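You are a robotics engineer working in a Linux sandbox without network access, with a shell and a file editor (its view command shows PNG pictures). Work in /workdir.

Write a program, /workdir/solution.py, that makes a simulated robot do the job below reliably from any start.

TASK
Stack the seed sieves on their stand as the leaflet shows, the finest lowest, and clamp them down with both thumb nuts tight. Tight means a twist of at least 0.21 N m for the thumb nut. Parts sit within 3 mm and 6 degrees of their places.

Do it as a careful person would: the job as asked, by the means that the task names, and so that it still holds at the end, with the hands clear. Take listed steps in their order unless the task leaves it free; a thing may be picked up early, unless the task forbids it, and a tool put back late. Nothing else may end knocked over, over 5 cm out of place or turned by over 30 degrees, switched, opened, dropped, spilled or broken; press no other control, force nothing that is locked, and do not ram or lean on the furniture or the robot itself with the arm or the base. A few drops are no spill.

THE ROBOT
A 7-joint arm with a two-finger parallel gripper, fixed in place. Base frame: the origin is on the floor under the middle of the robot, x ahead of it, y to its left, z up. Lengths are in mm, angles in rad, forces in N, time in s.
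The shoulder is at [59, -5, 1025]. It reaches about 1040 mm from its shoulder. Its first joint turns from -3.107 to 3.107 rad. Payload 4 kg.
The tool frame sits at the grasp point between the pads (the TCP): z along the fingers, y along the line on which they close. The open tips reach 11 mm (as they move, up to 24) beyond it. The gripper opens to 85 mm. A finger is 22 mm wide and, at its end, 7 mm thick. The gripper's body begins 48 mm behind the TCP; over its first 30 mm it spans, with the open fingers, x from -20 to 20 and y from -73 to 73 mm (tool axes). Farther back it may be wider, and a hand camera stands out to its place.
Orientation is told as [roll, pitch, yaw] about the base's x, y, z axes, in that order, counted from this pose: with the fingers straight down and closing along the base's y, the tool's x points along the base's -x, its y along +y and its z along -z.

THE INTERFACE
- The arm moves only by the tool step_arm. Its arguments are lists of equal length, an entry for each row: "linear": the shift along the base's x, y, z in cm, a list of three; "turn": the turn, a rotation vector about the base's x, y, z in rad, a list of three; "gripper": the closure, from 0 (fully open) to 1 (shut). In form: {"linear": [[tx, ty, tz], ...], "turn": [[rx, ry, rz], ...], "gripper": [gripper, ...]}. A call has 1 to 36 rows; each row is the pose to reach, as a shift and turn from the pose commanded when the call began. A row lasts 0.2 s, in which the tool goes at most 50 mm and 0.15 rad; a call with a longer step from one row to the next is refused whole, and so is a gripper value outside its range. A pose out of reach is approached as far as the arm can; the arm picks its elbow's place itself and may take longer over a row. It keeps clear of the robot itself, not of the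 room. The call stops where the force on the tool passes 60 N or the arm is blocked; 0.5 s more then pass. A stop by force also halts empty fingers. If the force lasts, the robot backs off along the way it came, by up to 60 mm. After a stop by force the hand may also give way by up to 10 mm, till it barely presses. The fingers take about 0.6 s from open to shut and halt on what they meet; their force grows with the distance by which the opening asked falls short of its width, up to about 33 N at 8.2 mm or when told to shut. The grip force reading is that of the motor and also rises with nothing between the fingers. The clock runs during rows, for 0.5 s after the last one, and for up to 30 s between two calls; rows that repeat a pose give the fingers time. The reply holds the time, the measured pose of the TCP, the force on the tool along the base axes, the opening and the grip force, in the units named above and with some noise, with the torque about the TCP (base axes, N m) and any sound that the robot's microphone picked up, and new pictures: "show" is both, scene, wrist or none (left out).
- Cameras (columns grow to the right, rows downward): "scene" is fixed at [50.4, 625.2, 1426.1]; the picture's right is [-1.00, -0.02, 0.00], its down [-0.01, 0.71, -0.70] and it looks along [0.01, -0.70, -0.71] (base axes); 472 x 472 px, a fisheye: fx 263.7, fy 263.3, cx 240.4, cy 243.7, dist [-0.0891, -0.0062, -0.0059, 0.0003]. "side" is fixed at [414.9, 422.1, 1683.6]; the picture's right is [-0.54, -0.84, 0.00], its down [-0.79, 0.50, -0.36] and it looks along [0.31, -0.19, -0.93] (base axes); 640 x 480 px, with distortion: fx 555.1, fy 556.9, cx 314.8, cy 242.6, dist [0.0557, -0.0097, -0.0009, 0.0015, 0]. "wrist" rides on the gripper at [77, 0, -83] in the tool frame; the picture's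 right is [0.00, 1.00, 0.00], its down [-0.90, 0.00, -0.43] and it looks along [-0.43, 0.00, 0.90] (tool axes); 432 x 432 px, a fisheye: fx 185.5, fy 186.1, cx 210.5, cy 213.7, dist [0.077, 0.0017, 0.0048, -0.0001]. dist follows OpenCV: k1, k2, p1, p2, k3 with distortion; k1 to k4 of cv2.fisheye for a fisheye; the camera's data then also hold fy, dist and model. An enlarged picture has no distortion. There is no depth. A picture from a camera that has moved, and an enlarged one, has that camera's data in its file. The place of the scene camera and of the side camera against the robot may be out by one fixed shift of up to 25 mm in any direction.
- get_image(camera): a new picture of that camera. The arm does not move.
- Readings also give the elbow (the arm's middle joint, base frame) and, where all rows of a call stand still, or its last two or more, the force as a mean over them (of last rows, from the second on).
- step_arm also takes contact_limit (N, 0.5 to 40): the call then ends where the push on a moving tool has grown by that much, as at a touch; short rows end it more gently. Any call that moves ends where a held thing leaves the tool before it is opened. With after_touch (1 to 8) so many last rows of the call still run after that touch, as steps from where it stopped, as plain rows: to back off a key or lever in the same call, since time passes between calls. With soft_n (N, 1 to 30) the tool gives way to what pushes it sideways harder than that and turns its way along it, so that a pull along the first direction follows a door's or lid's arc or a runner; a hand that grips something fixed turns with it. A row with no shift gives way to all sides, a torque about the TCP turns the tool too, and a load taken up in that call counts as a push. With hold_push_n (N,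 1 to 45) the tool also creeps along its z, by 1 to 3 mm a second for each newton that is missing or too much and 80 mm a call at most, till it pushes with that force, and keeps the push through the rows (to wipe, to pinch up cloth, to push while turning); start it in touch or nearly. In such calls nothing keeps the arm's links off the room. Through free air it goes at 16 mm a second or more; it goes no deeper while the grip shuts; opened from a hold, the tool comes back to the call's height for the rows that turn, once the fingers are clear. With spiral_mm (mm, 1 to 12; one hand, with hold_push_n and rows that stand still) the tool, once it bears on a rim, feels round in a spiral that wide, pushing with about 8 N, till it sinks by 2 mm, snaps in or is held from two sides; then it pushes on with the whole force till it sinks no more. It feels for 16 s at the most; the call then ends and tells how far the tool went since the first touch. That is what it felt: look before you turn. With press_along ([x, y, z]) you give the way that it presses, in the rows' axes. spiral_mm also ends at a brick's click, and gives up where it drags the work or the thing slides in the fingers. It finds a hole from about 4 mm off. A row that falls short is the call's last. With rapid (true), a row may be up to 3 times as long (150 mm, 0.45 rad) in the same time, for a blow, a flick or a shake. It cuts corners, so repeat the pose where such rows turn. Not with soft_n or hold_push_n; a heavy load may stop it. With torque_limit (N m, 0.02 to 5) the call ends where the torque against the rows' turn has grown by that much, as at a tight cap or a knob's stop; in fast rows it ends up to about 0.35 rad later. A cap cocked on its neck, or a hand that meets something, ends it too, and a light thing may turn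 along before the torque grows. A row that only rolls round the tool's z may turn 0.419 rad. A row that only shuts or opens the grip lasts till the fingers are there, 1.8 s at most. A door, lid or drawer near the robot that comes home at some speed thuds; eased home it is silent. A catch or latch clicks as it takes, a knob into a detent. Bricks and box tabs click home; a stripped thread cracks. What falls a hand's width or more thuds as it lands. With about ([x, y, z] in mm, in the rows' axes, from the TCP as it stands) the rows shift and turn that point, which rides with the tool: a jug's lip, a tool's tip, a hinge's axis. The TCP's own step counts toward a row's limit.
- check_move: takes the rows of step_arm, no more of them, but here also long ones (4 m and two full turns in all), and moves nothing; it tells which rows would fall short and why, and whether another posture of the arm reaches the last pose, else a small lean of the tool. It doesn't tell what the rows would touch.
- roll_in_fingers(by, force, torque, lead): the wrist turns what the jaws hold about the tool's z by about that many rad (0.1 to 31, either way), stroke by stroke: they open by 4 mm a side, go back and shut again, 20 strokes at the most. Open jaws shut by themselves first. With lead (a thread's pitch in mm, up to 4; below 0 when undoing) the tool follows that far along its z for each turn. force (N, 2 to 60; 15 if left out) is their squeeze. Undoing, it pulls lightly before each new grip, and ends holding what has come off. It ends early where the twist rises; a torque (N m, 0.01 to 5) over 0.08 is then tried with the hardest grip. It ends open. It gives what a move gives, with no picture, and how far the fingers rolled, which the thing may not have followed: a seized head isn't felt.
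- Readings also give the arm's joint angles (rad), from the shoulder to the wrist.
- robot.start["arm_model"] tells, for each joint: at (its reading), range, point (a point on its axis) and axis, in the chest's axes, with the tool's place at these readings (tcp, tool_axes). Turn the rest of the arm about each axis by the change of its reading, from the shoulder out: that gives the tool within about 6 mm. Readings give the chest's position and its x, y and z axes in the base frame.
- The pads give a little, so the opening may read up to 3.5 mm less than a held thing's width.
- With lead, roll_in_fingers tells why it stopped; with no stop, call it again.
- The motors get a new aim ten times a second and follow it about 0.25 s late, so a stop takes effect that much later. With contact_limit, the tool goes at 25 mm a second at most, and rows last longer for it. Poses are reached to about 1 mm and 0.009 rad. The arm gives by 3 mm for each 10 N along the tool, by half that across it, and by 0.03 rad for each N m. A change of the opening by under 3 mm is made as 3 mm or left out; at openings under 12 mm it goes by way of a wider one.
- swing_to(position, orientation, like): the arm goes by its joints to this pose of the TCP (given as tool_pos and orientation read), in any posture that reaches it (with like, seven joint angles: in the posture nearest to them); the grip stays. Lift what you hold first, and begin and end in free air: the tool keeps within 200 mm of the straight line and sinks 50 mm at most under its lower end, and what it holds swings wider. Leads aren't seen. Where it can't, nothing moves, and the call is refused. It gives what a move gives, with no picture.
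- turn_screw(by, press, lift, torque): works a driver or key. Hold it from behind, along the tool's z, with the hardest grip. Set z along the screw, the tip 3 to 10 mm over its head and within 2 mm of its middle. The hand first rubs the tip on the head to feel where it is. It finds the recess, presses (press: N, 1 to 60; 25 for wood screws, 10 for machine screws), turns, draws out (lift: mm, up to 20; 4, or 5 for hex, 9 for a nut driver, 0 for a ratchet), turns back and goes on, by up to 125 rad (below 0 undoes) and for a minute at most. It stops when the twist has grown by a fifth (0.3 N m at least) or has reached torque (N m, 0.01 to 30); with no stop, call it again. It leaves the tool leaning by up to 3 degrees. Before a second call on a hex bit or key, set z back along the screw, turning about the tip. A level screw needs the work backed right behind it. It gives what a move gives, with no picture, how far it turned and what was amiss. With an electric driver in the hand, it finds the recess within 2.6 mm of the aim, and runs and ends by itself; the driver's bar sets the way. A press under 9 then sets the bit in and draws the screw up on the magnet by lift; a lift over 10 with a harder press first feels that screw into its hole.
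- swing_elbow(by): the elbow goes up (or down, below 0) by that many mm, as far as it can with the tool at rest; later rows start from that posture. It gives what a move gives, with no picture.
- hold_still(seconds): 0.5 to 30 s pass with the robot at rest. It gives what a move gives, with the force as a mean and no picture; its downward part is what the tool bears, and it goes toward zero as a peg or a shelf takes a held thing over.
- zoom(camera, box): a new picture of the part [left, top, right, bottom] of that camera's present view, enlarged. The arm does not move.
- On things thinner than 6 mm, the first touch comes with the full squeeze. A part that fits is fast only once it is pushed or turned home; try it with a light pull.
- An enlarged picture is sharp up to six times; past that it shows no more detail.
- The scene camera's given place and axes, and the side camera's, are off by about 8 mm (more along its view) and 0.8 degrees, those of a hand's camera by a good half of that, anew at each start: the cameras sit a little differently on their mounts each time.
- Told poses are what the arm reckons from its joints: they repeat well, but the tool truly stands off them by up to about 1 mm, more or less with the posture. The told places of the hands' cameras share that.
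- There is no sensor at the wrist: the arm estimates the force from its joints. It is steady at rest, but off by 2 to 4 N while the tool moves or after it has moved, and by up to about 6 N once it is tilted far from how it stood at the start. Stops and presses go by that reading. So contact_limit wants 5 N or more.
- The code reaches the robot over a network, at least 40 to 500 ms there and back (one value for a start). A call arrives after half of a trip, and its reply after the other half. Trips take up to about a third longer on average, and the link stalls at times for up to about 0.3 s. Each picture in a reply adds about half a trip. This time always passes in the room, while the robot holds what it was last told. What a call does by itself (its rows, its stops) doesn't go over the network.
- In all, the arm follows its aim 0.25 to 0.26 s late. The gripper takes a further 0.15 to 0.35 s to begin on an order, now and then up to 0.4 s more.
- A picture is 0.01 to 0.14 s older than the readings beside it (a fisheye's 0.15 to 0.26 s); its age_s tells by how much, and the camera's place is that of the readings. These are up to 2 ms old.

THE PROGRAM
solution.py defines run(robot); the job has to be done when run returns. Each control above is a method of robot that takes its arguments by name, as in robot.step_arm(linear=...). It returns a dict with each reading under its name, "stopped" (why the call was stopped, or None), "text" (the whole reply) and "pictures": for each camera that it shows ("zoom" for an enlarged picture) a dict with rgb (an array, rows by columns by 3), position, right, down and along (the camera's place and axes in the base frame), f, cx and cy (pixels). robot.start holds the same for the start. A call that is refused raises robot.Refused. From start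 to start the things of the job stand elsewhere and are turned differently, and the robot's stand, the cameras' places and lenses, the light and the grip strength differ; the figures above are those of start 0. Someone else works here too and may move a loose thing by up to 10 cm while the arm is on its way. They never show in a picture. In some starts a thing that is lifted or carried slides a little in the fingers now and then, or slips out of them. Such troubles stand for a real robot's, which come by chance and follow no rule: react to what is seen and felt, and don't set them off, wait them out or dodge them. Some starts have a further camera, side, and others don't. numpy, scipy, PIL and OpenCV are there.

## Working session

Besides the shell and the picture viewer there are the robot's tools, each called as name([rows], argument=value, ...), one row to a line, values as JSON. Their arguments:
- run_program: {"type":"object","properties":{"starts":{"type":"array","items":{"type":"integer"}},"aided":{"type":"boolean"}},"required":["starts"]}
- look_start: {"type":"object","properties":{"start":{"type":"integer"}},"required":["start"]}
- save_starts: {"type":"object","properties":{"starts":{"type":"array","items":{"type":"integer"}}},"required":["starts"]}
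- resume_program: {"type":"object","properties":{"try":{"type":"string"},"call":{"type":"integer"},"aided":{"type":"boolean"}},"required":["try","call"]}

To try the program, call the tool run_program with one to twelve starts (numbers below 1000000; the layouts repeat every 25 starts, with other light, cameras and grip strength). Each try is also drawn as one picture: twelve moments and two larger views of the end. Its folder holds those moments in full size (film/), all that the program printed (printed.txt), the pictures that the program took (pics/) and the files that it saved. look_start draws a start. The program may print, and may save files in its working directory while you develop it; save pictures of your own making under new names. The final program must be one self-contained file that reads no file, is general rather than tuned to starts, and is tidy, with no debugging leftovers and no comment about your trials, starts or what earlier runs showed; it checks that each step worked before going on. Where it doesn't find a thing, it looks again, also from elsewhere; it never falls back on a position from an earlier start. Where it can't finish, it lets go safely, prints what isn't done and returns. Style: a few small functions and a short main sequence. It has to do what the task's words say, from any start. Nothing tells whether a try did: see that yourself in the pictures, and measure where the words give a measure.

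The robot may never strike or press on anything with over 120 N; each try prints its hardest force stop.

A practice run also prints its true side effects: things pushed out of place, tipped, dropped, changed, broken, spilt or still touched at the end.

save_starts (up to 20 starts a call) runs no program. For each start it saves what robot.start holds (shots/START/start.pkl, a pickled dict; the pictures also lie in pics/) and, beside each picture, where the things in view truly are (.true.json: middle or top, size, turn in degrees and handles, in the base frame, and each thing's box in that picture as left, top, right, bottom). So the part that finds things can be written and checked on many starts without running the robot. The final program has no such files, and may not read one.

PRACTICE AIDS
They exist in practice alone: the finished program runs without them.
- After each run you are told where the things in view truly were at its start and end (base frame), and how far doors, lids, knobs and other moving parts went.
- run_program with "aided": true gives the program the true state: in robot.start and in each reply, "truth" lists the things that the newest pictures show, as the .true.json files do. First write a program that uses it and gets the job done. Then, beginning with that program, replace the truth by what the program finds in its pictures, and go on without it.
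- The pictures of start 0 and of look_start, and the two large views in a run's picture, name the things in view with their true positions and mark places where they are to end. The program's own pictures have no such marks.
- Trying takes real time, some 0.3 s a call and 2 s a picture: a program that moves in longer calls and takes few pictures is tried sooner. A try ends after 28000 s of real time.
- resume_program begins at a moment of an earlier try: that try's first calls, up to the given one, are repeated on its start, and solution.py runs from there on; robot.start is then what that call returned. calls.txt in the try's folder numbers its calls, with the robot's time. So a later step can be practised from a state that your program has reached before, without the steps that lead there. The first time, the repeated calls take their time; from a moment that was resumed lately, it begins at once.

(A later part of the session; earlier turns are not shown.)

```bash
cd /workdir && ls && wc -l src/*.py && cat build.sh && cat src/a_base.py src/b_*.py
```

```text
__pycache__
build.sh
dev
only.sh
pics
runs
shots
solution.py
src
src_old
src_v1
start0
tab.py
   71 src/a_base.py
  139 src/b_shapes.py
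  195 src/c_see.py
   80 src/d_find.py
  118 src/e_arm.py
   55 src/f_parts.py
  185 src/g_job.py
  240 src/h_work.py
 1083 total
#!/bin/sh
cd /workdir
if [ "$1" = final ]; then cat src/?_*.py > solution.py; else cat src/?_*.py dev/debug.py > solution.py; fi
python -m py_compile solution.py && wc -l solution.py
"""Stack the seed sieves on their stand and clamp them down with both thumb nuts.

Everything is found with the hand camera, by fitting the edges of known shapes to its pictures.
Poses are 4x4 matrices in the base frame. Lengths are in mm, angles in rad.
"""
from collections import namedtuple
from itertools import product

import cv2
import numpy as np
from numpy.linalg import inv, norm
from scipy import ndimage
from scipy.optimize import differential_evolution, least_squares
from scipy.spatial.transform import Rotation


class Trouble(Exception):
    """A step did not work."""


# ---------------------------------------------------------------- poses

def frame(shift=(0, 0, 0), turn=(0, 0, 0)):
    """The pose with this shift and rotation vector; rows of them give a stack of poses."""
    pose = np.zeros(np.broadcast_shapes(np.shape(shift), np.shape(turn))[:-1] + (4, 4))
    pose[..., :3, :3] = Rotation.from_rotvec(turn).as_matrix()
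    pose[..., :3, 3], pose[..., 3, 3] = shift, 1
    return pose


def apply(pose, points):
    return np.asarray(points) @ pose[:3, :3].T + pose[:3, 3]


def raised(pose, height):
    return frame((0, 0, height)) @ pose


def wrap(angle):
    return (angle + np.pi) % (2 * np.pi) - np.pi


def distance(a, b):
    return norm(a[:3, 3] - b[:3, 3])


def tilt(pose):
    """How far the pose's z axis is from the vertical."""
    return np.arccos(min(1, abs(pose[2, 2])))


def heading(pose):
    """The direction of the pose's x axis, seen from above."""
    return np.arctan2(pose[1, 0], pose[0, 0])


def level(pose):
    """The pose made upright, with its x axis over where it was."""
    return frame(pose[:3, 3], (0, 0, heading(pose)))


def tool_frame(position, yaw, lean=(0, 0, 0)):
    """Fingers down, the camera's side towards `yaw`, then leant by a level rotation vector."""
    return frame(position, lean) @ frame(turn=(0, 0, yaw)) @ frame(turn=(np.pi, 0, 0))


def yaw_and_lean(tool):
    lean = np.array([tool[1, 2], -tool[0, 2], 0]) / np.sinc(tilt(tool) / np.pi)
    return heading(frame(turn=-lean) @ tool), lean


# ---------------------------------------------------------------- shapes

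class Box:
    """A solid between limits along x, y and z."""

    def __init__(self, *limits):
        self.low, self.high = np.sort(np.array(limits, float)).T

    def excess(self, points):
        """How far the points lie beyond each pair of limits; below 0 between them."""
        return np.maximum(self.low - points, points - self.high)

    def contains(self, points):
        return (self.excess(points) < -.1).all(-1)

    def gap(self, points):
        """The distance to the nearest of the points; below 0 if one lies inside."""
        excess = self.excess(points)
        return (norm(np.maximum(excess, 0), axis=-1) + np.minimum(excess.max(-1), 0)).min()

    def grid(self, steps):
        """Points on the solid's faces."""
        axes = [np.linspace(a, b, int((b - a) / s) + 2) for a, b, s in zip(self.low, self.high, steps)]
        points = np.stack(np.meshgrid(*axes), -1).reshape(-1, 3)
        return points[((points == self.low) | (points == self.high)).any(1)]

    def surface(self, step):
        return self.grid([step] * 3)

    def outline(self, eye):
        return np.zeros((0, 2, 3))


class Tube(Box):
    """A solid between two radii and two heights, round an upright axis at x."""

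    def __init__(self, radii, heights, x=0):
        super().__init__(radii, (-3.2, 3.2), heights)
        self.axis = np.array([x, 0., 0])

    def excess(self, points):
        x, y, z = np.moveaxis(points - self.axis, -1, 0)
        radius = np.hypot(x, y)
        return np.stack([np.maximum(self.low[0] - radius if self.low[0] else -np.inf, radius - self.high[0]),
                         np.maximum(self.low[2] - z, z - self.high[2])], -1)

    def surface(self, step):
        radius, angle, z = self.grid([step, step / self.high[0], step]).T
        return np.c_[radius * np.cos(angle), radius * np.sin(angle), z] + self.axis

    def outline(self, eye):
        """The two straight flanks that it shows to an eye."""
        x, y, _ = eye - self.axis
        radius, length = self.high[0], self.high[2] - self.low[2]
        if np.hypot(x, y) < radius + 10 or length < 10:
            return super().outline(eye)
        angles = np.arctan2(y, x) + np.arccos(radius / np.hypot(x, y)) * np.array([-1, 1])
        feet = np.c_[radius * np.cos(angles), radius * np.sin(angles), [self.low[2]] * 2] + self.axis
        return np.concatenate([line(foot, foot + [0, 0, length], 8) for foot in feet])


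def line(start, end, count):
    """An edge, as pairs of a point on it and a point a little further along."""
    share = (np.arange(count)[:, None, None] + [[.5], [.51]]) / count
    return np.add(start, share * np.subtract(end, start))


def circle(radius, z, count, x=0):
    angle = line([0], [2 * np.pi], count)[..., 0]
    return np.stack([x + radius * np.cos(angle), radius * np.sin(angle), z + 0 * angle], -1)


def rectangle(x, y, z, along, across):
    corners = [(x, y, z), (-x, y, z), (-x, -y, z), (x, -y, z)]
    return np.concatenate([line(corners[i - 1], corners[i], along if i % 2 else across) for i in range(4)])


def tilts(*angles, ways=8):
    """Upright, and tipped by each of these angles in all directions."""
    ways = np.arange(ways) * 2 * np.pi / ways
    return [frame()] + [frame(turn=(a * np.cos(w), a * np.sin(w), 0)) for a in angles for w in ways]


def yaws(count):
    return [frame(turn=(0, 0, np.pi * i / count)) for i in range(count)]


class Shape:
    """A thing's solids, the edges that show, the ways it may lie, the doubt of a first find, and where its colour shows."""

    def __init__(self, solids, edges=(), lies=(), doubt=(3, 3, 3, .15, .15, .001), skin=()):
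        self.solids, self.lies, self.doubt = solids, lies, np.array(doubt)
        self.edges, self.skin = (np.concatenate([np.zeros((0, 2, 3)), *lines]) for lines in (edges, skin))
        self.points = np.concatenate([solid.surface(3) for solid in solids])
        self.size = norm(self.points, axis=1).max()


RIM = [circle(29, 15, 48), circle(26.85, 15, 48)]
WALL = [circle(28, 15, 24), circle(25.5, 9, 24), circle(25.5, 2, 24)]
PAN = Shape([Tube((25.9, 29), (-14, 15)), Tube((0, 28), (-15, -11))], RIM + [circle(25.9, -11, 24)], tilts(.3), skin=WALL)
SIEVE = Shape([Tube((25.9, 29), (-9, 15)), Tube((0, 25.5), (-15, -7))], RIM + [circle(29, -9, 32)], tilts(.3), skin=WALL)
LID = Shape([Tube((0, 28.9), (-6, -2.1)), Tube((0, 25.5), (-12, -6)), Tube((0, 12.9), (-2.1, 11))],
            [circle(12, 12, 36), circle(12.9, -.8, 24), circle(28.9, -2.1, 40)], tilts(.3))
NUT = Shape([Tube((4.2, 13.7), (-4.4, 8)), Tube((4.2, 9), (-8, -4.4))],
            [circle(13.75, 8, 36), circle(4.2, 8, 28), circle(13.7, -4.4, 28)], tilts(.5, .9, ways=12),
            (3, 3, 3, .25, .25, .001), [circle(13.7, z, 24) for z in (0, 4)])
BAR = Shape([Box((-72, 72), (-11.7, 11.7), (-6, 6))],
            [rectangle(72, 11.7, z, 20, 6) for z in (-6, 6)] + [circle(5.1, z, 16, x) for x in (-56, 56) for z in (-6, 6)]
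            + [line((x, y, -6), (x, y, 6), 4) for x in (-72, 72) for y in (-11.7, 11.7)],
            [yaw @ frame(turn=(roll, pitch, 0)) for yaw in yaws(45)
             for roll, pitch in ((0, 0), (0, .28), (0, -.28), (.5, 0), (-.5, 0), (np.pi / 2, 0))],
            (5, 3, 4, .25, .12, .04))
STUDS = (-56, 56)
STAND = Shape([Box((-74.5, 74.5), (-49.5, 49.5), (0, 16)), Tube((31.7, 36), (16, 22.5))]
              + [Tube(radii, heights, x) for x in STUDS for radii, heights in (((0, 7), (16, 161)), ((0, 4), (161, 184)))],
              [rectangle(74.5, 49.5, 16, 14, 10), circle(31.7, 22.5, 32), circle(29.7, 16, 32)]
              + [circle(radius, z, 24, x) for x in STUDS for radius, z in ((7, 161), (3.03, 185))],
              yaws(45), (3, 3, 2, .001, .001, .04))
BOARD = Shape([Box((-270, 270), (-155, 155), (-8, 0))] + [Box((x - 4, x + 4), (75, 125), (0, 10)) for x in (-35, 35)],
              [rectangle(270, 155, 0, 50, 30)], doubt=(10, 10, 15, .001, .001, .02))
AROUND_BOARD = Shape([Box((-330, 330), (-230, 240), (-9, -8)), Box((-400, -285), (60, 300), (-8, 60))]
                     + [Box((-300, 300), (222 + .27 * z, 223 + .27 * z), (z, z + 20)) for z in range(0, 240, 20)])


def fingertip(opening):
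    """How far the fingertips reach beyond the tool's centre point."""
    return np.sqrt(57 ** 2 - (opening / 2 - 6) ** 2) - 33


def hand_solids(opening):
    """The hand in the tool frame; the last solid is the camera."""
    pad, tip, link = opening / 2, fingertip(opening), 62 + .15 * opening
    fingers = [Box((-x, x), (side * pad, side * (pad + y)), (tip - back, tip - front)) for side in (-1, 1)
               for x, y, back, front in ((11, 7, 37, 0), (11, 11, 42, 6), (20, 32, 64, 42))]
    return fingers + [Box((-20, 20), (-link, link), (-100, -45)), Tube((0, 37.5), (-170, -100)), Tube((0, 47), (-310, -170)),
                      Box((-55, -32), (-18, 18), (-117, -80)), Box((35, 77), (-45, 45), (-163, -140)),
                      Box((35, 98), (-15, 15), (-123, -80))]
```

```bash
cd /workdir && cat src/c_see.py src/d_find.py
```

```text
# ---------------------------------------------------------------- seeing

COLOURS = {'grey': (.34, .33, .32), 'blue': (.19, .31, .5), 'green': (.23, .48, .28), 'yellow': (.5, .37, .13), 'red': (.62, .21, .17)}


def camera_frame(picture):
    axes = np.c_[picture['right'], picture['down'], picture['along']]
    return frame(picture['position'], Rotation.from_matrix(axes).as_rotvec())


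def sample(image, pixels):
    """The image's values at rows of pixel positions; 0 outside it."""
    return cv2.remap(image, np.ascontiguousarray(pixels, np.float32), None, cv2.INTER_LINEAR)


def edge_field(image, faint=60):
    """Each pixel's edge as a vector of twice its normal's angle, with a length that levels off at 1."""
    x, y = (cv2.Sobel(np.log(image + 25), -1, *order, scale=16) for order in ((1, 0), (0, 1)))
    field = np.dstack([(x * x - y * y).sum(-1), (2 * x * y).sum(-1)])
    return field / (np.hypot(field[..., :1], field[..., 1:]) + faint)


class View:
    """An enlarged picture of the hand camera, and where the tool was when it was taken."""

    def __init__(self, picture, arm, carried):
        self.arm, self.tool = arm, camera_frame(picture) @ inv(arm.told_mount)
        self.blockers = [(hand_solids(arm.width)[:-1], self.tool)] + [(shape.solids, self.tool @ held) for shape, held in carried]
        self.focal, self.centre = picture['f'], np.array([picture['cx'], picture['cy']])
        self.image = cv2.GaussianBlur(picture['rgb'].astype(np.float32), (0, 0), .7)
        self.field = edge_field(self.image)

    @property
    def camera(self):
        return self.tool @ self.arm.mount

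    def project(self, points):
        seen = apply(inv(self.camera), points)
        return seen[..., :2] / np.maximum(seen[..., 2:], 1) * self.focal + self.centre

    def frames(self, pixels):
        return ((pixels > 3) & (pixels < np.array(self.image.shape[1::-1]) - 4)).all(-1)

    def free(self):
        """A mask of the pixels that the hand does not cover."""
        size = np.array(self.image.shape[1::-1])
        pixels = (np.mgrid[:24, :24].T.reshape(-1, 2) + .5) * size / 24
        ends = apply(self.camera, np.c_[(pixels - self.centre) / self.focal, np.ones(len(pixels))] * 200)
        clear = in_sight(ends, self.camera[:3, 3], self.blockers)
        return cv2.resize(clear.reshape(24, 24).astype(np.uint8), size, interpolation=cv2.INTER_NEAREST)

    def trace(self, edges):
        """Where edges lie in the picture, and their normals there."""
        pixels = self.project(edges)
        normals = (pixels[..., 1, ::-1] - pixels[..., 0, ::-1]) * [1, -1]
        return pixels[..., 0, :], normals / (norm(normals, axis=-1, keepdims=True) + 1e-12)

    def scale(self, point):
        """Pixels per mm at a point."""
        return self.focal / max(1, apply(inv(self.camera), point)[2])

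    def sees(self, points, things):
        """Which points lie in the picture and are hidden neither by the hand nor by these things."""
        seen = self.frames(self.project(points))
        blockers = self.blockers + [(shape.solids, pose) for shape, pose in things]
        seen[seen] = in_sight(points[seen], self.camera[:3, 3], blockers)
        return seen

    def visible(self, shape, pose, others):
        """The edges of the shape that show."""
        eye = apply(inv(pose), self.camera[:3, 3])
        edges = np.concatenate([shape.edges] + [solid.outline(eye) for solid in shape.solids])
        return edges[self.sees(apply(pose, edges[:, 0]), [(shape, pose), *others])]

    def match(self, edges, reach):
        """For each edge point the nearest strong edge within `reach` pixels, its normal, and whether there is one."""
        pixels, normals = self.trace(edges)
        offsets = np.arange(-reach - 1, reach + 1.1, .5)
        across = pixels[:, None] + offsets[:, None] * normals[:, None]
        colours = sample(self.image, across)
        slope = norm(colours[:, 2:] - colours[:, :-2], axis=-1)
        aligned = agreement(sample(self.field, across[:, 2:-2]), normals[:, None])
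        before, peak, after = slope[:, :-2], slope[:, 1:-1], slope[:, 2:]
        worth = (peak >= before) & (peak > after) & (aligned > .25) & self.frames(across[:, 2:-2])
        worth = worth * np.sqrt(peak) * np.exp(-(offsets[2:-2] / reach) ** 2)
        best = np.arange(len(edges)), worth.argmax(1)
        fraction = (after - before)[best] / (2 * peak - before - after + 1e-6)[best] / 4
        return pixels + (offsets[2:-2][best[1]] + fraction.clip(-.25, .25))[:, None] * normals, normals, worth[best] > 0


def agreement(field, normals):
    x, y = normals[..., 0], normals[..., 1]
    return field[..., 0] * (x * x - y * y) + field[..., 1] * 2 * x * y


def in_sight(points, eye, blockers):
    """Which points the eye sees past these solids."""
    rays = eye - points
    steps = np.r_[np.geomspace(.6, 20, 12), np.arange(24, 420, 5)][:, None] / norm(rays, axis=1)[:, None, None]
    path = points[:, None] + np.minimum(steps, 1) * rays[:, None]
    clear = np.ones(len(points), bool)
    for solids, pose in blockers:
        local = apply(inv(pose), path)
        for solid in solids:
            clear &= ~solid.contains(local).any(1)
    return clear


def shown(shape, pose, views, others):
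    pairs = [(view, view.visible(shape, pose, others)) for view in views]
    return [(view, edges) for view, edges in pairs if len(edges) > 5]


def search(shape, pose, views, spread, others):
    """Random search, coarse to fine, for the pose near this one whose edges lie best on those in the views."""
    pairs, random = shown(shape, pose, views, others), np.random.default_rng(0)
    mean, scatter = np.zeros(6), np.diag(spread ** 2)
    widest = max(spread[:3].max(), spread[3:].max() * shape.size / 2)
    for blur in np.geomspace(widest / 2.5, .3, 9):
        steps = random.multivariate_normal(mean, scatter, 250)
        poses = pose @ frame(steps[:, :3], steps[:, 3:])
        scores = np.zeros(len(steps))
        for view, edges in pairs:
            sigma = np.clip(blur * view.scale(pose[:3, 3]), .5, 25)
            field = cv2.GaussianBlur(view.field, (0, 0), sigma) * np.hypot(sigma, 1.5)
            moved = edges.reshape(-1, 3) @ poses[:, :3, :3].transpose(0, 2, 1) + poses[:, None, :3, 3]
            pixels, normals = view.trace(moved.reshape(len(steps), -1, 2, 3))
            scores += agreement(sample(field, pixels), normals).sum(1)
        best = steps[np.argsort(-scores)[:25]]
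        mean, scatter = best.mean(0), np.cov(best.T) + scatter * .1
    return pose @ frame(mean[:3], mean[3:])


def extent(normals):
    """An amount of edge that counts only as far as it runs in more than one direction."""
    return np.sqrt(abs(np.linalg.det(normals.T @ normals)))


def polish(shape, pose, views, spread, others):
    """Fit the pose to the nearest edges; also gives the share of the visible edges that were found."""
    pairs, step = shown(shape, pose, views, others), np.zeros(6)
    if not pairs:
        return pose, 0

    def offsets(step):
        at = pose @ frame(step[:3], step[3:])
        return [((view.project(apply(at, edges[:, 0])) - pixels) * normals).sum(1) * found
                for (view, edges), (pixels, normals, found) in zip(pairs, matches)]

    def misses(step):
        return np.concatenate(offsets(step) + [step / spread])

    for reach in (4, 3, 2.5, 2):
        matches = [view.match(apply(pose @ frame(step[:3], step[3:]), edges), reach) for view, edges in pairs]
        step = least_squares(misses, step, x_scale=spread, loss='soft_l1', f_scale=.5, max_nfev=8).x
    hits = [normals[found & (np.abs(miss) < 1.2)] for (_, normals, found), miss in zip(matches, offsets(step))]
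    return pose @ frame(step[:3], step[3:]), sum(map(extent, hits)) / (sum(extent(normals) for _, normals, _ in matches) + 1e-9)


def locate(shape, guess, views, spread, others=()):
    """The shape's pose near a guess and how well it fits (0 to 1); spread is the guess's doubt in its own axes."""
    spread = np.array(spread, float)
    return polish(shape, search(shape, guess, views, spread, others), views, spread, others)


def best_fit(shape, guesses, views, spread, others, good):
    """Locate the shape from one guess after another, until a fit is good; gives the best."""
    fits = []
    for guess in guesses:
        fits.append(locate(shape, guess, views, spread, others))
        if fits[-1][1] > good:
            break
    return max(fits, key=lambda fit: fit[1])


def recognise(shape, guess, views, others, good):
    """Locate a loose part, which may be tilted otherwise than guessed."""
    pose, fit = best_fit(shape, [guess] + [level(guess) @ lie for lie in tilts(.5, .9)], views, shape.doubt, others, good)
    if shape is BAR and abs(pose[2, 1]) < .3:  # so small a roll is hard to see, and the bar cannot rest in it
        return locate(shape, level(pose), views, (2, 2, 4, 1e-4, .06, .02), others)
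    return pose, fit


def colour(shape, pose, views, others):
    """The name of a thing's colour; None for a shape whose colour tells nothing."""
    if not len(shape.skin):
        return None
    points = apply(pose, shape.skin[:, 0])
    seen = np.concatenate([sample(view.image, view.project(points)[None])[0][view.sees(points, [(shape, pose), *others])]
                           for view in views])
    seen = seen[seen.min(1) < 235] + 1
    shares = np.median(seen / seen.sum(1, keepdims=True), axis=0) if len(seen) else COLOURS['grey']
    return min(COLOURS, key=lambda name: norm(np.subtract(shares, COLOURS[name])))


# ---------------------------------------------------------------- searching

VOLUME = np.array([(-330., -230, -9), (330, 240, 48)])  # the space searched, in the board's frame
CELL = np.array([1.5, 1.5, 3])
GROUNDS = (-8, 0, 10)  # heights of the mat, the board and its strips


def fisheye_pixels(lens, points):
    """Where points in the camera's frame lie in its whole picture."""
    off = np.hypot(points[..., :1], points[..., 1:2]) + 1e-9
    angle = np.arctan2(off, points[..., 2:])
    bent = angle * np.polyval([*lens['dist'][::-1], 1], angle ** 2)
    return points[..., :2] / off * bent * [lens['f'], lens['fy']] + [lens['cx'], lens['cy']]


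def match_board(picture):
    """The board in a whole picture, as wood with green mat around it; its y points away from the robot."""
    red, green, _ = cv2.GaussianBlur(picture['rgb'].astype(np.float32), (0, 0), 1).transpose(2, 0, 1)
    greenness = np.clip(10 * (green - red) / (green + red + 30), -.5, 1)
    camera = camera_frame(picture)
    bands = np.concatenate([rectangle(270 + x, 155 + y, 0, 14, 6)[:, 0] for x, y in ((6, 8), (8, 28), (-8, -8), (-30, -30))])

    def poses(u, v, depth, yaw):
        return frame(camera[:3, 3] + np.c_[u * depth, v * depth, -depth], np.c_[0 * yaw, 0 * yaw, yaw])

    def misfit(values):
        seen = inv(camera) @ poses(*values)
        found = sample(greenness, fisheye_pixels(picture, bands @ seen[:, :3, :3].transpose(0, 2, 1) + seen[:, None, :3, 3]))
        outside, inside = np.split(found, 2, axis=1)
        return np.maximum(inside, 0).mean(1) - outside.mean(1) + .3 * inside.mean(1)

    best = differential_evolution(misfit, [(-1, 1), (-1, 1), (300, 750), (-1, 3.2)], strategy='rand1bin', popsize=100, maxiter=200,
                                  seed=0, polish=False, vectorized=True, updating='deferred')
    board = poses(*best.x)[0]
    return board @ frame(turn=(0, 0, np.pi * (board[:2, 1] @ board[:2, 3] < 0))), -best.fun


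def edge_volume(views, board):
    """The edges that the views agree on, in level slices over the board."""
    shape = np.round((VOLUME[1] - VOLUME[0]) / CELL).astype(int) + 1
    total, count = np.zeros((*shape[::-1], 2), np.float32), np.zeros(shape[::-1], np.float32)
    for (view, free), layer in product([(view, view.free()) for view in views], range(shape[2])):
        lens = np.c_[np.eye(3, 2) * view.focal, [*view.centre, 1]]
        plane = (inv(view.camera) @ board @ frame(VOLUME[0] + [0, 0, layer * CELL[2]]))[:3, [0, 1, 3]]
        warp = dict(M=lens @ plane * [*CELL[:2], 1], dsize=shape[:2].tolist(), flags=cv2.INTER_LINEAR | cv2.WARP_INVERSE_MAP)
        seen = cv2.erode(cv2.warpPerspective(free, **warp), None)
        left, top, width, height = cv2.boundingRect(seen)
        if width:
            part = np.s_[top:top + height, left:left + width]
            total[layer][part] += edge_field(cv2.warpPerspective(view.image, **warp)[part], 150) * seen[part][..., None]
            count[layer] += seen
    return ndimage.gaussian_filter(total / np.maximum(count, 1)[..., None], (0, .7, .7, 0))


def candidates(shape, volume, board, count):
    """The poses on or beside the board in which the shape's edges match the volume best."""
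    pad = 60
    volume = np.pad(volume, ((0, 0), (pad, pad), (pad, pad), (0, 0))).transpose(3, 0, 1, 2).copy()
    rows, columns = np.array(volume.shape[2:]) - 2 * pad
    best, which, poses = np.zeros((rows, columns), np.float32), np.zeros((rows, columns), int), []
    for lie in shape.lies:
        edges = apply(lie, shape.edges)
        edges = edges[in_sight(edges[:, 0], np.array([0, 0, 1e4]), [(shape.solids, lie)])][::2]
        angles = 2 * np.arctan2(*(edges[:, 1] - edges[:, 0]).T[1::-1])
        for ground in GROUNDS:
            height = ground - apply(lie, shape.points)[:, 2].min()
            cells = np.round((edges[:, 0] + [0, 0, height - VOLUME[0, 2]]) / CELL).astype(int) + [pad, pad, 0]
            score = np.zeros_like(best)
            for (x, y, z), angle in zip(cells, angles):
                if z < volume.shape[1]:
                    window = volume[:, z, y:y + rows, x:x + columns]
                    score -= window[0] * np.float32(np.cos(angle) / len(cells)) + window[1] * np.float32(np.sin(angle) / len(cells))
            which[score > best] = len(poses)
            best = np.maximum(best, score)
            poses.append(raised(lie, height))
    peaks = np.argwhere((best == ndimage.maximum_filter(best, 15)) & (best > 0))
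    peaks = sorted(map(tuple, peaks), key=lambda peak: -best[peak])[:count]
    return [board @ frame([*(VOLUME[0, :2] + CELL[:2] * peak[::-1]), 0]) @ poses[which[peak]] for peak in peaks]
```

```bash
cd /workdir && cat src/e_arm.py src/f_parts.py src/g_job.py
```

```text
# ---------------------------------------------------------------- the arm

UPPER_ARM, FOREARM, WRIST = 421, 314, 309.5
FULL_OPENING = 85


class Arm:
    """The arm with its gripper and camera."""

    def __init__(self, robot):
        start = robot.start
        self.robot, self.opening, self.lens = robot, FULL_OPENING, start['pictures']['wrist']
        self.shoulder = start['chest position'] + np.multiply(start['arm_model']['point'][0], [1, 1, 0]) @ start['chest axes']
        self.read(start)
        self.mount = self.told_mount = inv(self.pose) @ camera_frame(self.lens)

    def read(self, reply):
        turn = Rotation.from_euler('xyz', reply['orientation']).as_rotvec()
        self.pose = frame(reply['tool_pos'], turn) @ frame(turn=(0, np.pi, 0))
        self.width, self.roll = reply['grip_width'], reply['joint angles'][6]

    def do(self, control, **arguments):
        """Call one of the robot's controls; gives the reason if it was stopped."""
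        try:
            reply = control(**arguments)
        except self.robot.Refused as why:
            raise Trouble(why)
        self.read(reply)
        return reply['stopped']

    def bearing(self, pose):
        x, y, _ = pose[:3, 3] - self.shoulder
        return np.arctan2(y, x)

    def twist(self, tool):
        """About how far the last joint is from its middle at this pose."""
        return abs(wrap(heading(tool) - self.bearing(tool)))

    def reaches(self, tool, spare=2):
        """Whether the arm, elbow up, is long enough for the pose and its wrist bends far enough."""
        x, y, z = apply(tool, [0, 0, -WRIST]) - self.shoulder
        out, span = np.hypot(x, y), norm([x, y, z]) + spare
        if span >= UPPER_ARM + FOREARM:
            return False
        droop = np.arccos(min(1, (FOREARM ** 2 + span ** 2 - UPPER_ARM ** 2) / (2 * FOREARM * span)))
        forearm = np.array([x, y, out * np.tan(np.arctan2(z, out) - droop)])
        return forearm @ tool[:3, 2] > np.cos(2) * norm(forearm)

    def near(self, tool, spare=3):
        """The pose, drawn towards the shoulder until it is within reach."""
        inward = frame([-np.cos(self.bearing(tool)), -np.sin(self.bearing(tool)), 0])
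        for _ in range(400):
            if self.reaches(tool, spare):
                break
            tool = inward @ tool
        return tool

    def follow(self, goal, rows=1, **options):
        """Go straight to a pose, the wrist turning the way that keeps it in range; gives the reason if it was stopped."""
        (yaw, lean), (end_yaw, end_lean) = yaw_and_lean(self.pose), yaw_and_lean(goal)
        start, shift, turn = self.pose[:3, 3], goal[:3, 3] - self.pose[:3, 3], wrap(end_yaw - yaw)
        roll = self.roll + turn - wrap(self.bearing(goal) - self.bearing(self.pose))
        turn += wrap(roll) - roll
        rows = int(max(rows, 1 + norm(shift) / 40, 1 + (abs(turn) + norm(end_lean - lean)) / .13))
        path = [tool_frame(start + t * shift, yaw + t * turn, lean + t * (end_lean - lean)) for t in np.linspace(0, 1, rows + 1)]
        for poses in np.array_split(path[1:] + [goal], 1 + rows // 22):
            turns = Rotation.from_matrix(poses[:, :3, :3] @ self.pose[:3, :3].T).as_rotvec()
            stopped = self.do(self.robot.step_arm, linear=((poses - self.pose)[:, :3, 3] / 10).tolist(), turn=turns.tolist(),
                              gripper=[1 - self.opening / FULL_OPENING] * len(poses), **options)
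            if stopped:
                return stopped

    def move(self, goal, **options):
        stopped = self.follow(goal, **options)
        if stopped or distance(self.pose, goal) > 5:
            raise Trouble(stopped or 'the arm fell short')

    def descend(self, goal):
        """Move slowly, and stop at a touch."""
        self.move(goal, contact_limit=10)

    def settle(self, goal):
        for _ in range(4):
            if distance(self.pose, goal) > .3:
                self.move(goal)

    def grip(self, opening):
        self.opening = min(opening, FULL_OPENING)
        self.do(self.robot.step_arm, linear=[[0, 0, 0]] * 2, turn=[[0, 0, 0]] * 2, gripper=[1 - self.opening / FULL_OPENING] * 2)

    def holds(self):
        return self.opening == 0 and self.width > 8

    def face(self, bearing):
        """Swing up high to a bearing, into the plain posture with the elbow up."""
        self.move(raised(self.pose, max(0, self.shoulder[2] + 100 - self.pose[2, 3])))
        position = self.shoulder + [450 * np.cos(bearing), 450 * np.sin(bearing), 100]
        self.do(self.robot.swing_to, position=position.tolist(), orientation=[0, 0, float(wrap(bearing - np.pi))],
                like=[float(wrap(bearing)), .3, 0, 1.4, 0, 1.4, 0])

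    def aim(self, eye, lean):
        """Bring the camera to a point, with the fingers leant away from the robot."""
        bearing = self.bearing(frame(eye))
        tool = tool_frame(eye, bearing, (lean * np.sin(bearing), -lean * np.cos(bearing), 0))
        self.move(self.near(tool @ frame(-self.mount[:3, 3])))

    def picture(self):
        return self.robot.get_image(camera='wrist')['pictures']['wrist']

    def look(self, pose, radius, carried=()):
        """An enlarged view of what lies within a radius of a pose, past the (shape, pose in the tool) that it carries."""
        seen = apply(inv(self.pose @ self.mount), pose[:3, 3])
        half, last = max(20, np.arctan(radius / norm(seen)) * self.lens['f']), len(self.lens['rgb']) - 1
        middle = fisheye_pixels(self.lens, seen).clip(0, last)
        box = np.r_[middle - half, middle + half].clip(0, last).astype(int).tolist()
        return View(self.robot.zoom(camera='wrist', box=box)['pictures']['zoom'], self, carried)


# ---------------------------------------------------------------- the parts

SPARE = 12  # how much wider than a part the fingers open
Hold = namedtuple('Hold', 'cost tool square width')  # only a square hold lets the part be put in its place


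def spins(count):
    return [frame(turn=(0, 0, 2 * np.pi * i / count)) for i in range(count)]


def holds(width, height, offsets=(0,), sides=(0,), rises=(0, 2), pitches=np.linspace(-.6, .6, 13), rolls=(0,), tip=0):
    """Ways to grip a part across its y, at this height over its middle, when it is tipped so far about its x."""
    choices = np.array(list(product(offsets, sides, rises, pitches, rolls)), float)
    offset, side, rise, pitch, roll = choices.T[..., None]
    x, y, z = np.eye(3)
    tools = (frame(turn=tip * x) @ frame(offset * x + side * y + height * z, pitch * y) @ frame(turn=(np.pi + roll) * x)
             @ frame((6 + width / 2 * np.abs(np.sin(roll)) - rise - fingertip(width)) * z))
    square = (roll.ravel() == 0) & (tip == 0)
    costs = np.abs(choices) @ [.04, .5, .6, 10, 15] + 6 * ~square
    return [Hold(*hold, width) for hold in zip(costs, tools, square)]


class Kind:
    """How a part is handled: it sinks by `entry` into its seat, then stands `proud` of its place; it fits in any of `turns`."""

    def __init__(self, shape, width, holds, entry, proud=0, turns=spins(36)):
        self.shape, self.width, self.holds, self.entry, self.proud, self.turns = shape, width, holds, entry, proud, turns


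PANS = Kind(PAN, 58, holds(58, 8), 7)
SIEVES = Kind(SIEVE, 58, holds(58, 8), 6)
LIDS = Kind(LID, 26, holds(26, 6.5), 6)
BARS = Kind(BAR, 24, holds(24, 3, range(-45, 46, 15))
            + holds(24, 3, range(-60, 61, 20), (-4, 0, 4), (0, 2, 4, 6), (-.2, 0, .2), np.linspace(-.82, .82, 42))
            + holds(12, 9, range(-40, 41, 20), (0,), (0,), (-.2, 0, .2), np.linspace(-.3, .3, 13), tip=np.pi / 2),
            24, turns=[frame()] + [frame(turn=np.pi * axis) for axis in np.eye(3)])
NUTS = Kind(NUT, 27.5, holds(27.5, 1.6), 4.5, proud=7.5)


class Part:
    """A loose part, and its place in the stand's frame."""

    def __init__(self, name, kind, colour, height, x=0):
        self.name, self.kind, self.shape, self.colour = name, kind, kind.shape, colour
        self.place, self.pose = frame((x, 0, height)), None
        self.handled = self.done = False


def leaflet():
    """The parts in the order in which they go on, the finest sieve lowest."""
    sieves = [Part(f'{colour} sieve', SIEVES, colour, 55 + 24 * i) for i, colour in enumerate(('blue', 'green', 'yellow', 'red'))]
    nuts = [Part(f'{which} thumb nut', NUTS, 'yellow', 181, x) for which, x in zip(('first', 'second'), STUDS)]
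    return [Part('catch pan', PANS, 'grey', 31), *sieves, Part('lid', LIDS, None, 148), Part('clamp bar', BARS, None, 167), *nuts]


# ---------------------------------------------------------------- the bench

FOUND = .5  # the share of a thing's edges that must show
CRUISE = 205  # what is carried stays this high over the board
STAND_MARKS = np.array([(STUDS[0], 0, 185), (STUDS[1], 0, 185), (0, 0, 20)])


class Bench:
    """Where the things are, and the ways to find that out."""

    def __init__(self, arm):
        self.arm, self.parts, self.random = arm, leaflet(), np.random.default_rng(0)
        self.board = self.stand = self.load = self.held = None

    def loose(self):
        return [part for part in self.parts if not part.done and part is not self.load]

    def things(self, but=None):
        """The shapes and poses of the stand and the parts, as far as they are known."""
        parts = [part for part in self.parts if part is not but and part is not self.load and part.pose is not None]
        things = [(part.shape, self.stand @ part.place if part.done else part.pose) for part in parts]
        return things if but is STAND else things + [(STAND, self.stand)]

    def look(self, pose, radius):
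        return self.arm.look(pose, radius, [(self.load.shape, self.held)] if self.load else [])

    def target(self, part):
        """Where a part is let go."""
        return raised(self.stand @ part.place, part.kind.proud)

    def way_up(self, tool):
        """Two poses: as far straight over this one as the arm reaches, and where the fingers and their load clear everything."""
        points = np.r_[[[0, 0, 25]], apply(self.held, self.load.shape.points)] if self.load else [[0, 0, 25]]
        climb = self.board[2, 3] + CRUISE - apply(tool, points)[:, 2].min()
        poses = [raised(tool, height) for height in np.linspace(climb, 0, 20)]
        return next((pose for pose in poses if self.arm.reaches(pose)), tool), self.arm.near(poses[0])

    def rise(self):
        for pose in self.way_up(self.arm.pose):
            if pose[2, 3] > self.arm.pose[2, 3] + 3:
                self.arm.move(pose)

    def travel(self, tool):
        self.rise()
        self.arm.move(self.way_up(tool)[1])

    def find_board(self):
        """Look round until two pictures agree on the board."""
        arm = self.arm
        for bearing in arm.bearing(match_board(arm.lens)[0]) + np.array([0, .7, -.7, 1.4, -1.4, 2.1, -2.1]):
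            arm.face(bearing)
            finds = []
            for side in (-70, 70):
                arm.aim(apply(frame(arm.shoulder, (0, 0, bearing)), [570, side, 230]), .35)
                finds.append(match_board(arm.picture()))
            (other, score), (self.board, _) = sorted(finds, key=lambda find: find[1])
            if score > .3 and distance(other, self.board) < 50:
                return
        raise Trouble('the board is not in sight')

    def overview(self):
        """Views of the whole board from four points, which differ a little each time."""
        views = []
        for x, y in (-120, -100), (120, -100), (120, 40), (-120, 40):
            self.arm.aim(apply(self.board, [x, y, 400] + self.random.uniform(-25, 25, 3)), .15)
            views += [self.look(self.board @ frame(tile), 142) for tile in product((-195, 0, 195), (-100, 100), [0])]
        return views

    def scan(self, views):
        self.board = level(locate(BOARD, self.board, views, BOARD.doubt)[0])
        return edge_volume(views, self.board)

    def find_stand(self, views, volume):
        guesses = candidates(STAND, volume, self.board, 3) + [self.stand] * (self.stand is not None)
        stand, fit = max((locate(STAND, guess, views, STAND.doubt) for guess in guesses), key=lambda found: found[1])
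        if fit < .35:
            raise Trouble('the stand is not in sight')
        reverse = self.stand is not None and stand[:, 0] @ self.stand[:, 0] < 0
        self.stand = level(stand) @ frame(turn=(0, 0, np.pi * reverse))

    def find_parts(self, shapes, views, volume, last):
        """Give each loose part of these shapes the best fit of its colour, looking first where they were or belong."""
        fits = {part: .45 for part in self.loose() if part.shape in shapes}
        places = [last[part] for part in fits if last[part] is not None] + [self.target(part) for part in fits if part.handled]
        for rank, guess in enumerate(places + candidates(shapes[0], volume, self.board, 16), -len(places)):
            close, others = [view for view in views if view.frames(view.project(guess[:3, 3]))], self.things()
            if min(fits.values(), default=1) > .72 or not close or rank >= 0 and any(covers(*other, guess) for other in others):
                continue
            pose, fit = recognise(shapes[0], guess, close, others, .65)
            name = colour(shapes[0], pose, close, others)
            part = min((part for part in fits if part.colour == name), key=fits.get, default=None)
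            if part and fit > fits[part]:
                part.pose, fits[part] = pose if fit > .6 else guess, fit

    def stand_views(self):
        return [self.look(self.stand @ frame(mark), radius) for mark, radius in zip(STAND_MARKS, (30, 30, 105))]

    def calibrate(self):
        """Find the camera's true place on the hand, from views of the stand in five poses."""
        arm, bearing, groups = self.arm, self.arm.bearing(self.stand), []
        turns = sorted(wrap(heading(self.stand) - bearing + np.pi / 4 * np.arange(1, 8, 2)), key=abs)[:3]
        tools = [tool_frame(apply(self.stand, [0, 0, 240]), bearing + turn) for turn in sorted(turns)]
        tools += [tool_frame(apply(self.stand, [0, 0, 150]), bearing + turns[0], (lean * np.cos(bearing), lean * np.sin(bearing), 0))
                  @ frame((0, 0, -130)) for lean in (-.45, .45)]
        for tool in tools:
            arm.move(arm.near(tool))
            groups.append(self.stand_views())

        def poses(x):
            return arm.told_mount @ frame(x[:3], x[3:6]), self.stand @ frame(x[6:9], (0, 0, x[9]))

        def misses(x):
            mount, stand = poses(x)
            return np.r_[np.ravel([apply(views[0].tool @ mount @ pose, STAND_MARKS) - apply(stand, STAND_MARKS)
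                                   for views, pose in zip(groups, seen)]), x[:3] / 20, x[3:6] / .05]

        for spread in (6, 1):
            seen = [inv(views[0].camera) @ locate(STAND, self.stand, views, spread * np.array([1, 1, 1, .004, .004, .007]))[0]
                    for views in groups]
            fit = least_squares(misses, np.zeros(10), loss='soft_l1', f_scale=.5, x_scale='jac')
            arm.mount, self.stand = poses(fit.x)
        if np.percentile(np.abs(fit.fun), 75) > 1:
            arm.mount = arm.told_mount
            raise Trouble('the views of the stand do not agree')

    def survey(self):
        """Find the stand and all loose parts anew; the first time, the camera is calibrated too."""
        views = self.overview()
        volume = self.scan(views)
        self.find_stand(views, volume)
        if self.arm.mount is self.arm.told_mount:
            self.calibrate()
            volume = self.scan(views)
        self.board[2, 3] = self.stand[2, 3]
        last = {part: part.pose for part in self.loose()}
        for part in last:
            part.pose = None
        for shapes in [LID], [SIEVE, PAN], [BAR], [NUT]:
            self.find_parts(shapes, views, volume, last)
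        for part in last:
            part.pose = last[part] if part.pose is None else part.pose

    def check_stand(self):
        stand, fit = locate(STAND, self.stand, self.stand_views(), (2, 2, .1, .001, .001, .02), self.things(STAND))
        if fit < .4:
            raise Trouble('the stand is not where it was')
        self.stand = level(stand)

    def inspect(self, part):
        """Measure a part's pose from three sides."""
        if part.pose is None:
            raise Trouble('it is not in sight')
        views, over = [], frame(part.pose[:3, 3], (0, 0, self.arm.bearing(part.pose)))
        back = min(200, (self.board[2, 3] + CRUISE + 80 - part.pose[2, 3]))
        for tool in tool_frame((-back, 0, 0), 0, (0, -.3, 0)), tool_frame((0, 0, 0), -1), tool_frame((0, 0, 0), 1):
            self.travel(over @ tool)
            views.append(self.look(part.pose, part.shape.size + 20))
        part.pose, fit = recognise(part.shape, part.pose, views, self.things(part), .78)
        if fit < FOUND or colour(part.shape, part.pose, views, self.things(part)) != part.colour:
            raise Trouble('it is not where it was')

    def seated(self, part, proud=0):
        """Whether the part was last seen in its place, or at most so much over it."""
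        x, y, z = (part.pose - self.stand @ part.place)[:3, 3]
        return norm([x, y, z - np.clip(z, 0, proud)]) < 2.5 and tilt(part.pose) < .09

    def inspect_load(self):
        """Measure how the part sits in the fingers."""
        if not self.arm.holds():
            raise Trouble('it is not in the fingers')
        shape, pose = self.load.shape, self.arm.pose @ self.held
        view = self.arm.look(pose, shape.size + 15)
        guesses = [raised(pose, -slide) for slide in (0, 5, 10)]
        pose, fit = best_fit(shape, guesses, [view], (3, .5, 3, .02, .1, .01), self.things(self.load), .75)
        if fit < FOUND:
            raise Trouble('it sits badly in the fingers')
        self.held = inv(view.tool) @ pose


def covers(shape, pose, other):
    """Whether the other pose's middle lies in or right over a thing."""
    x, y, z = (apply(pose, shape.points) - other[:3, 3]).T
    return ((np.hypot(x, y) < 8) & (np.abs(z) < 40)).any()
```

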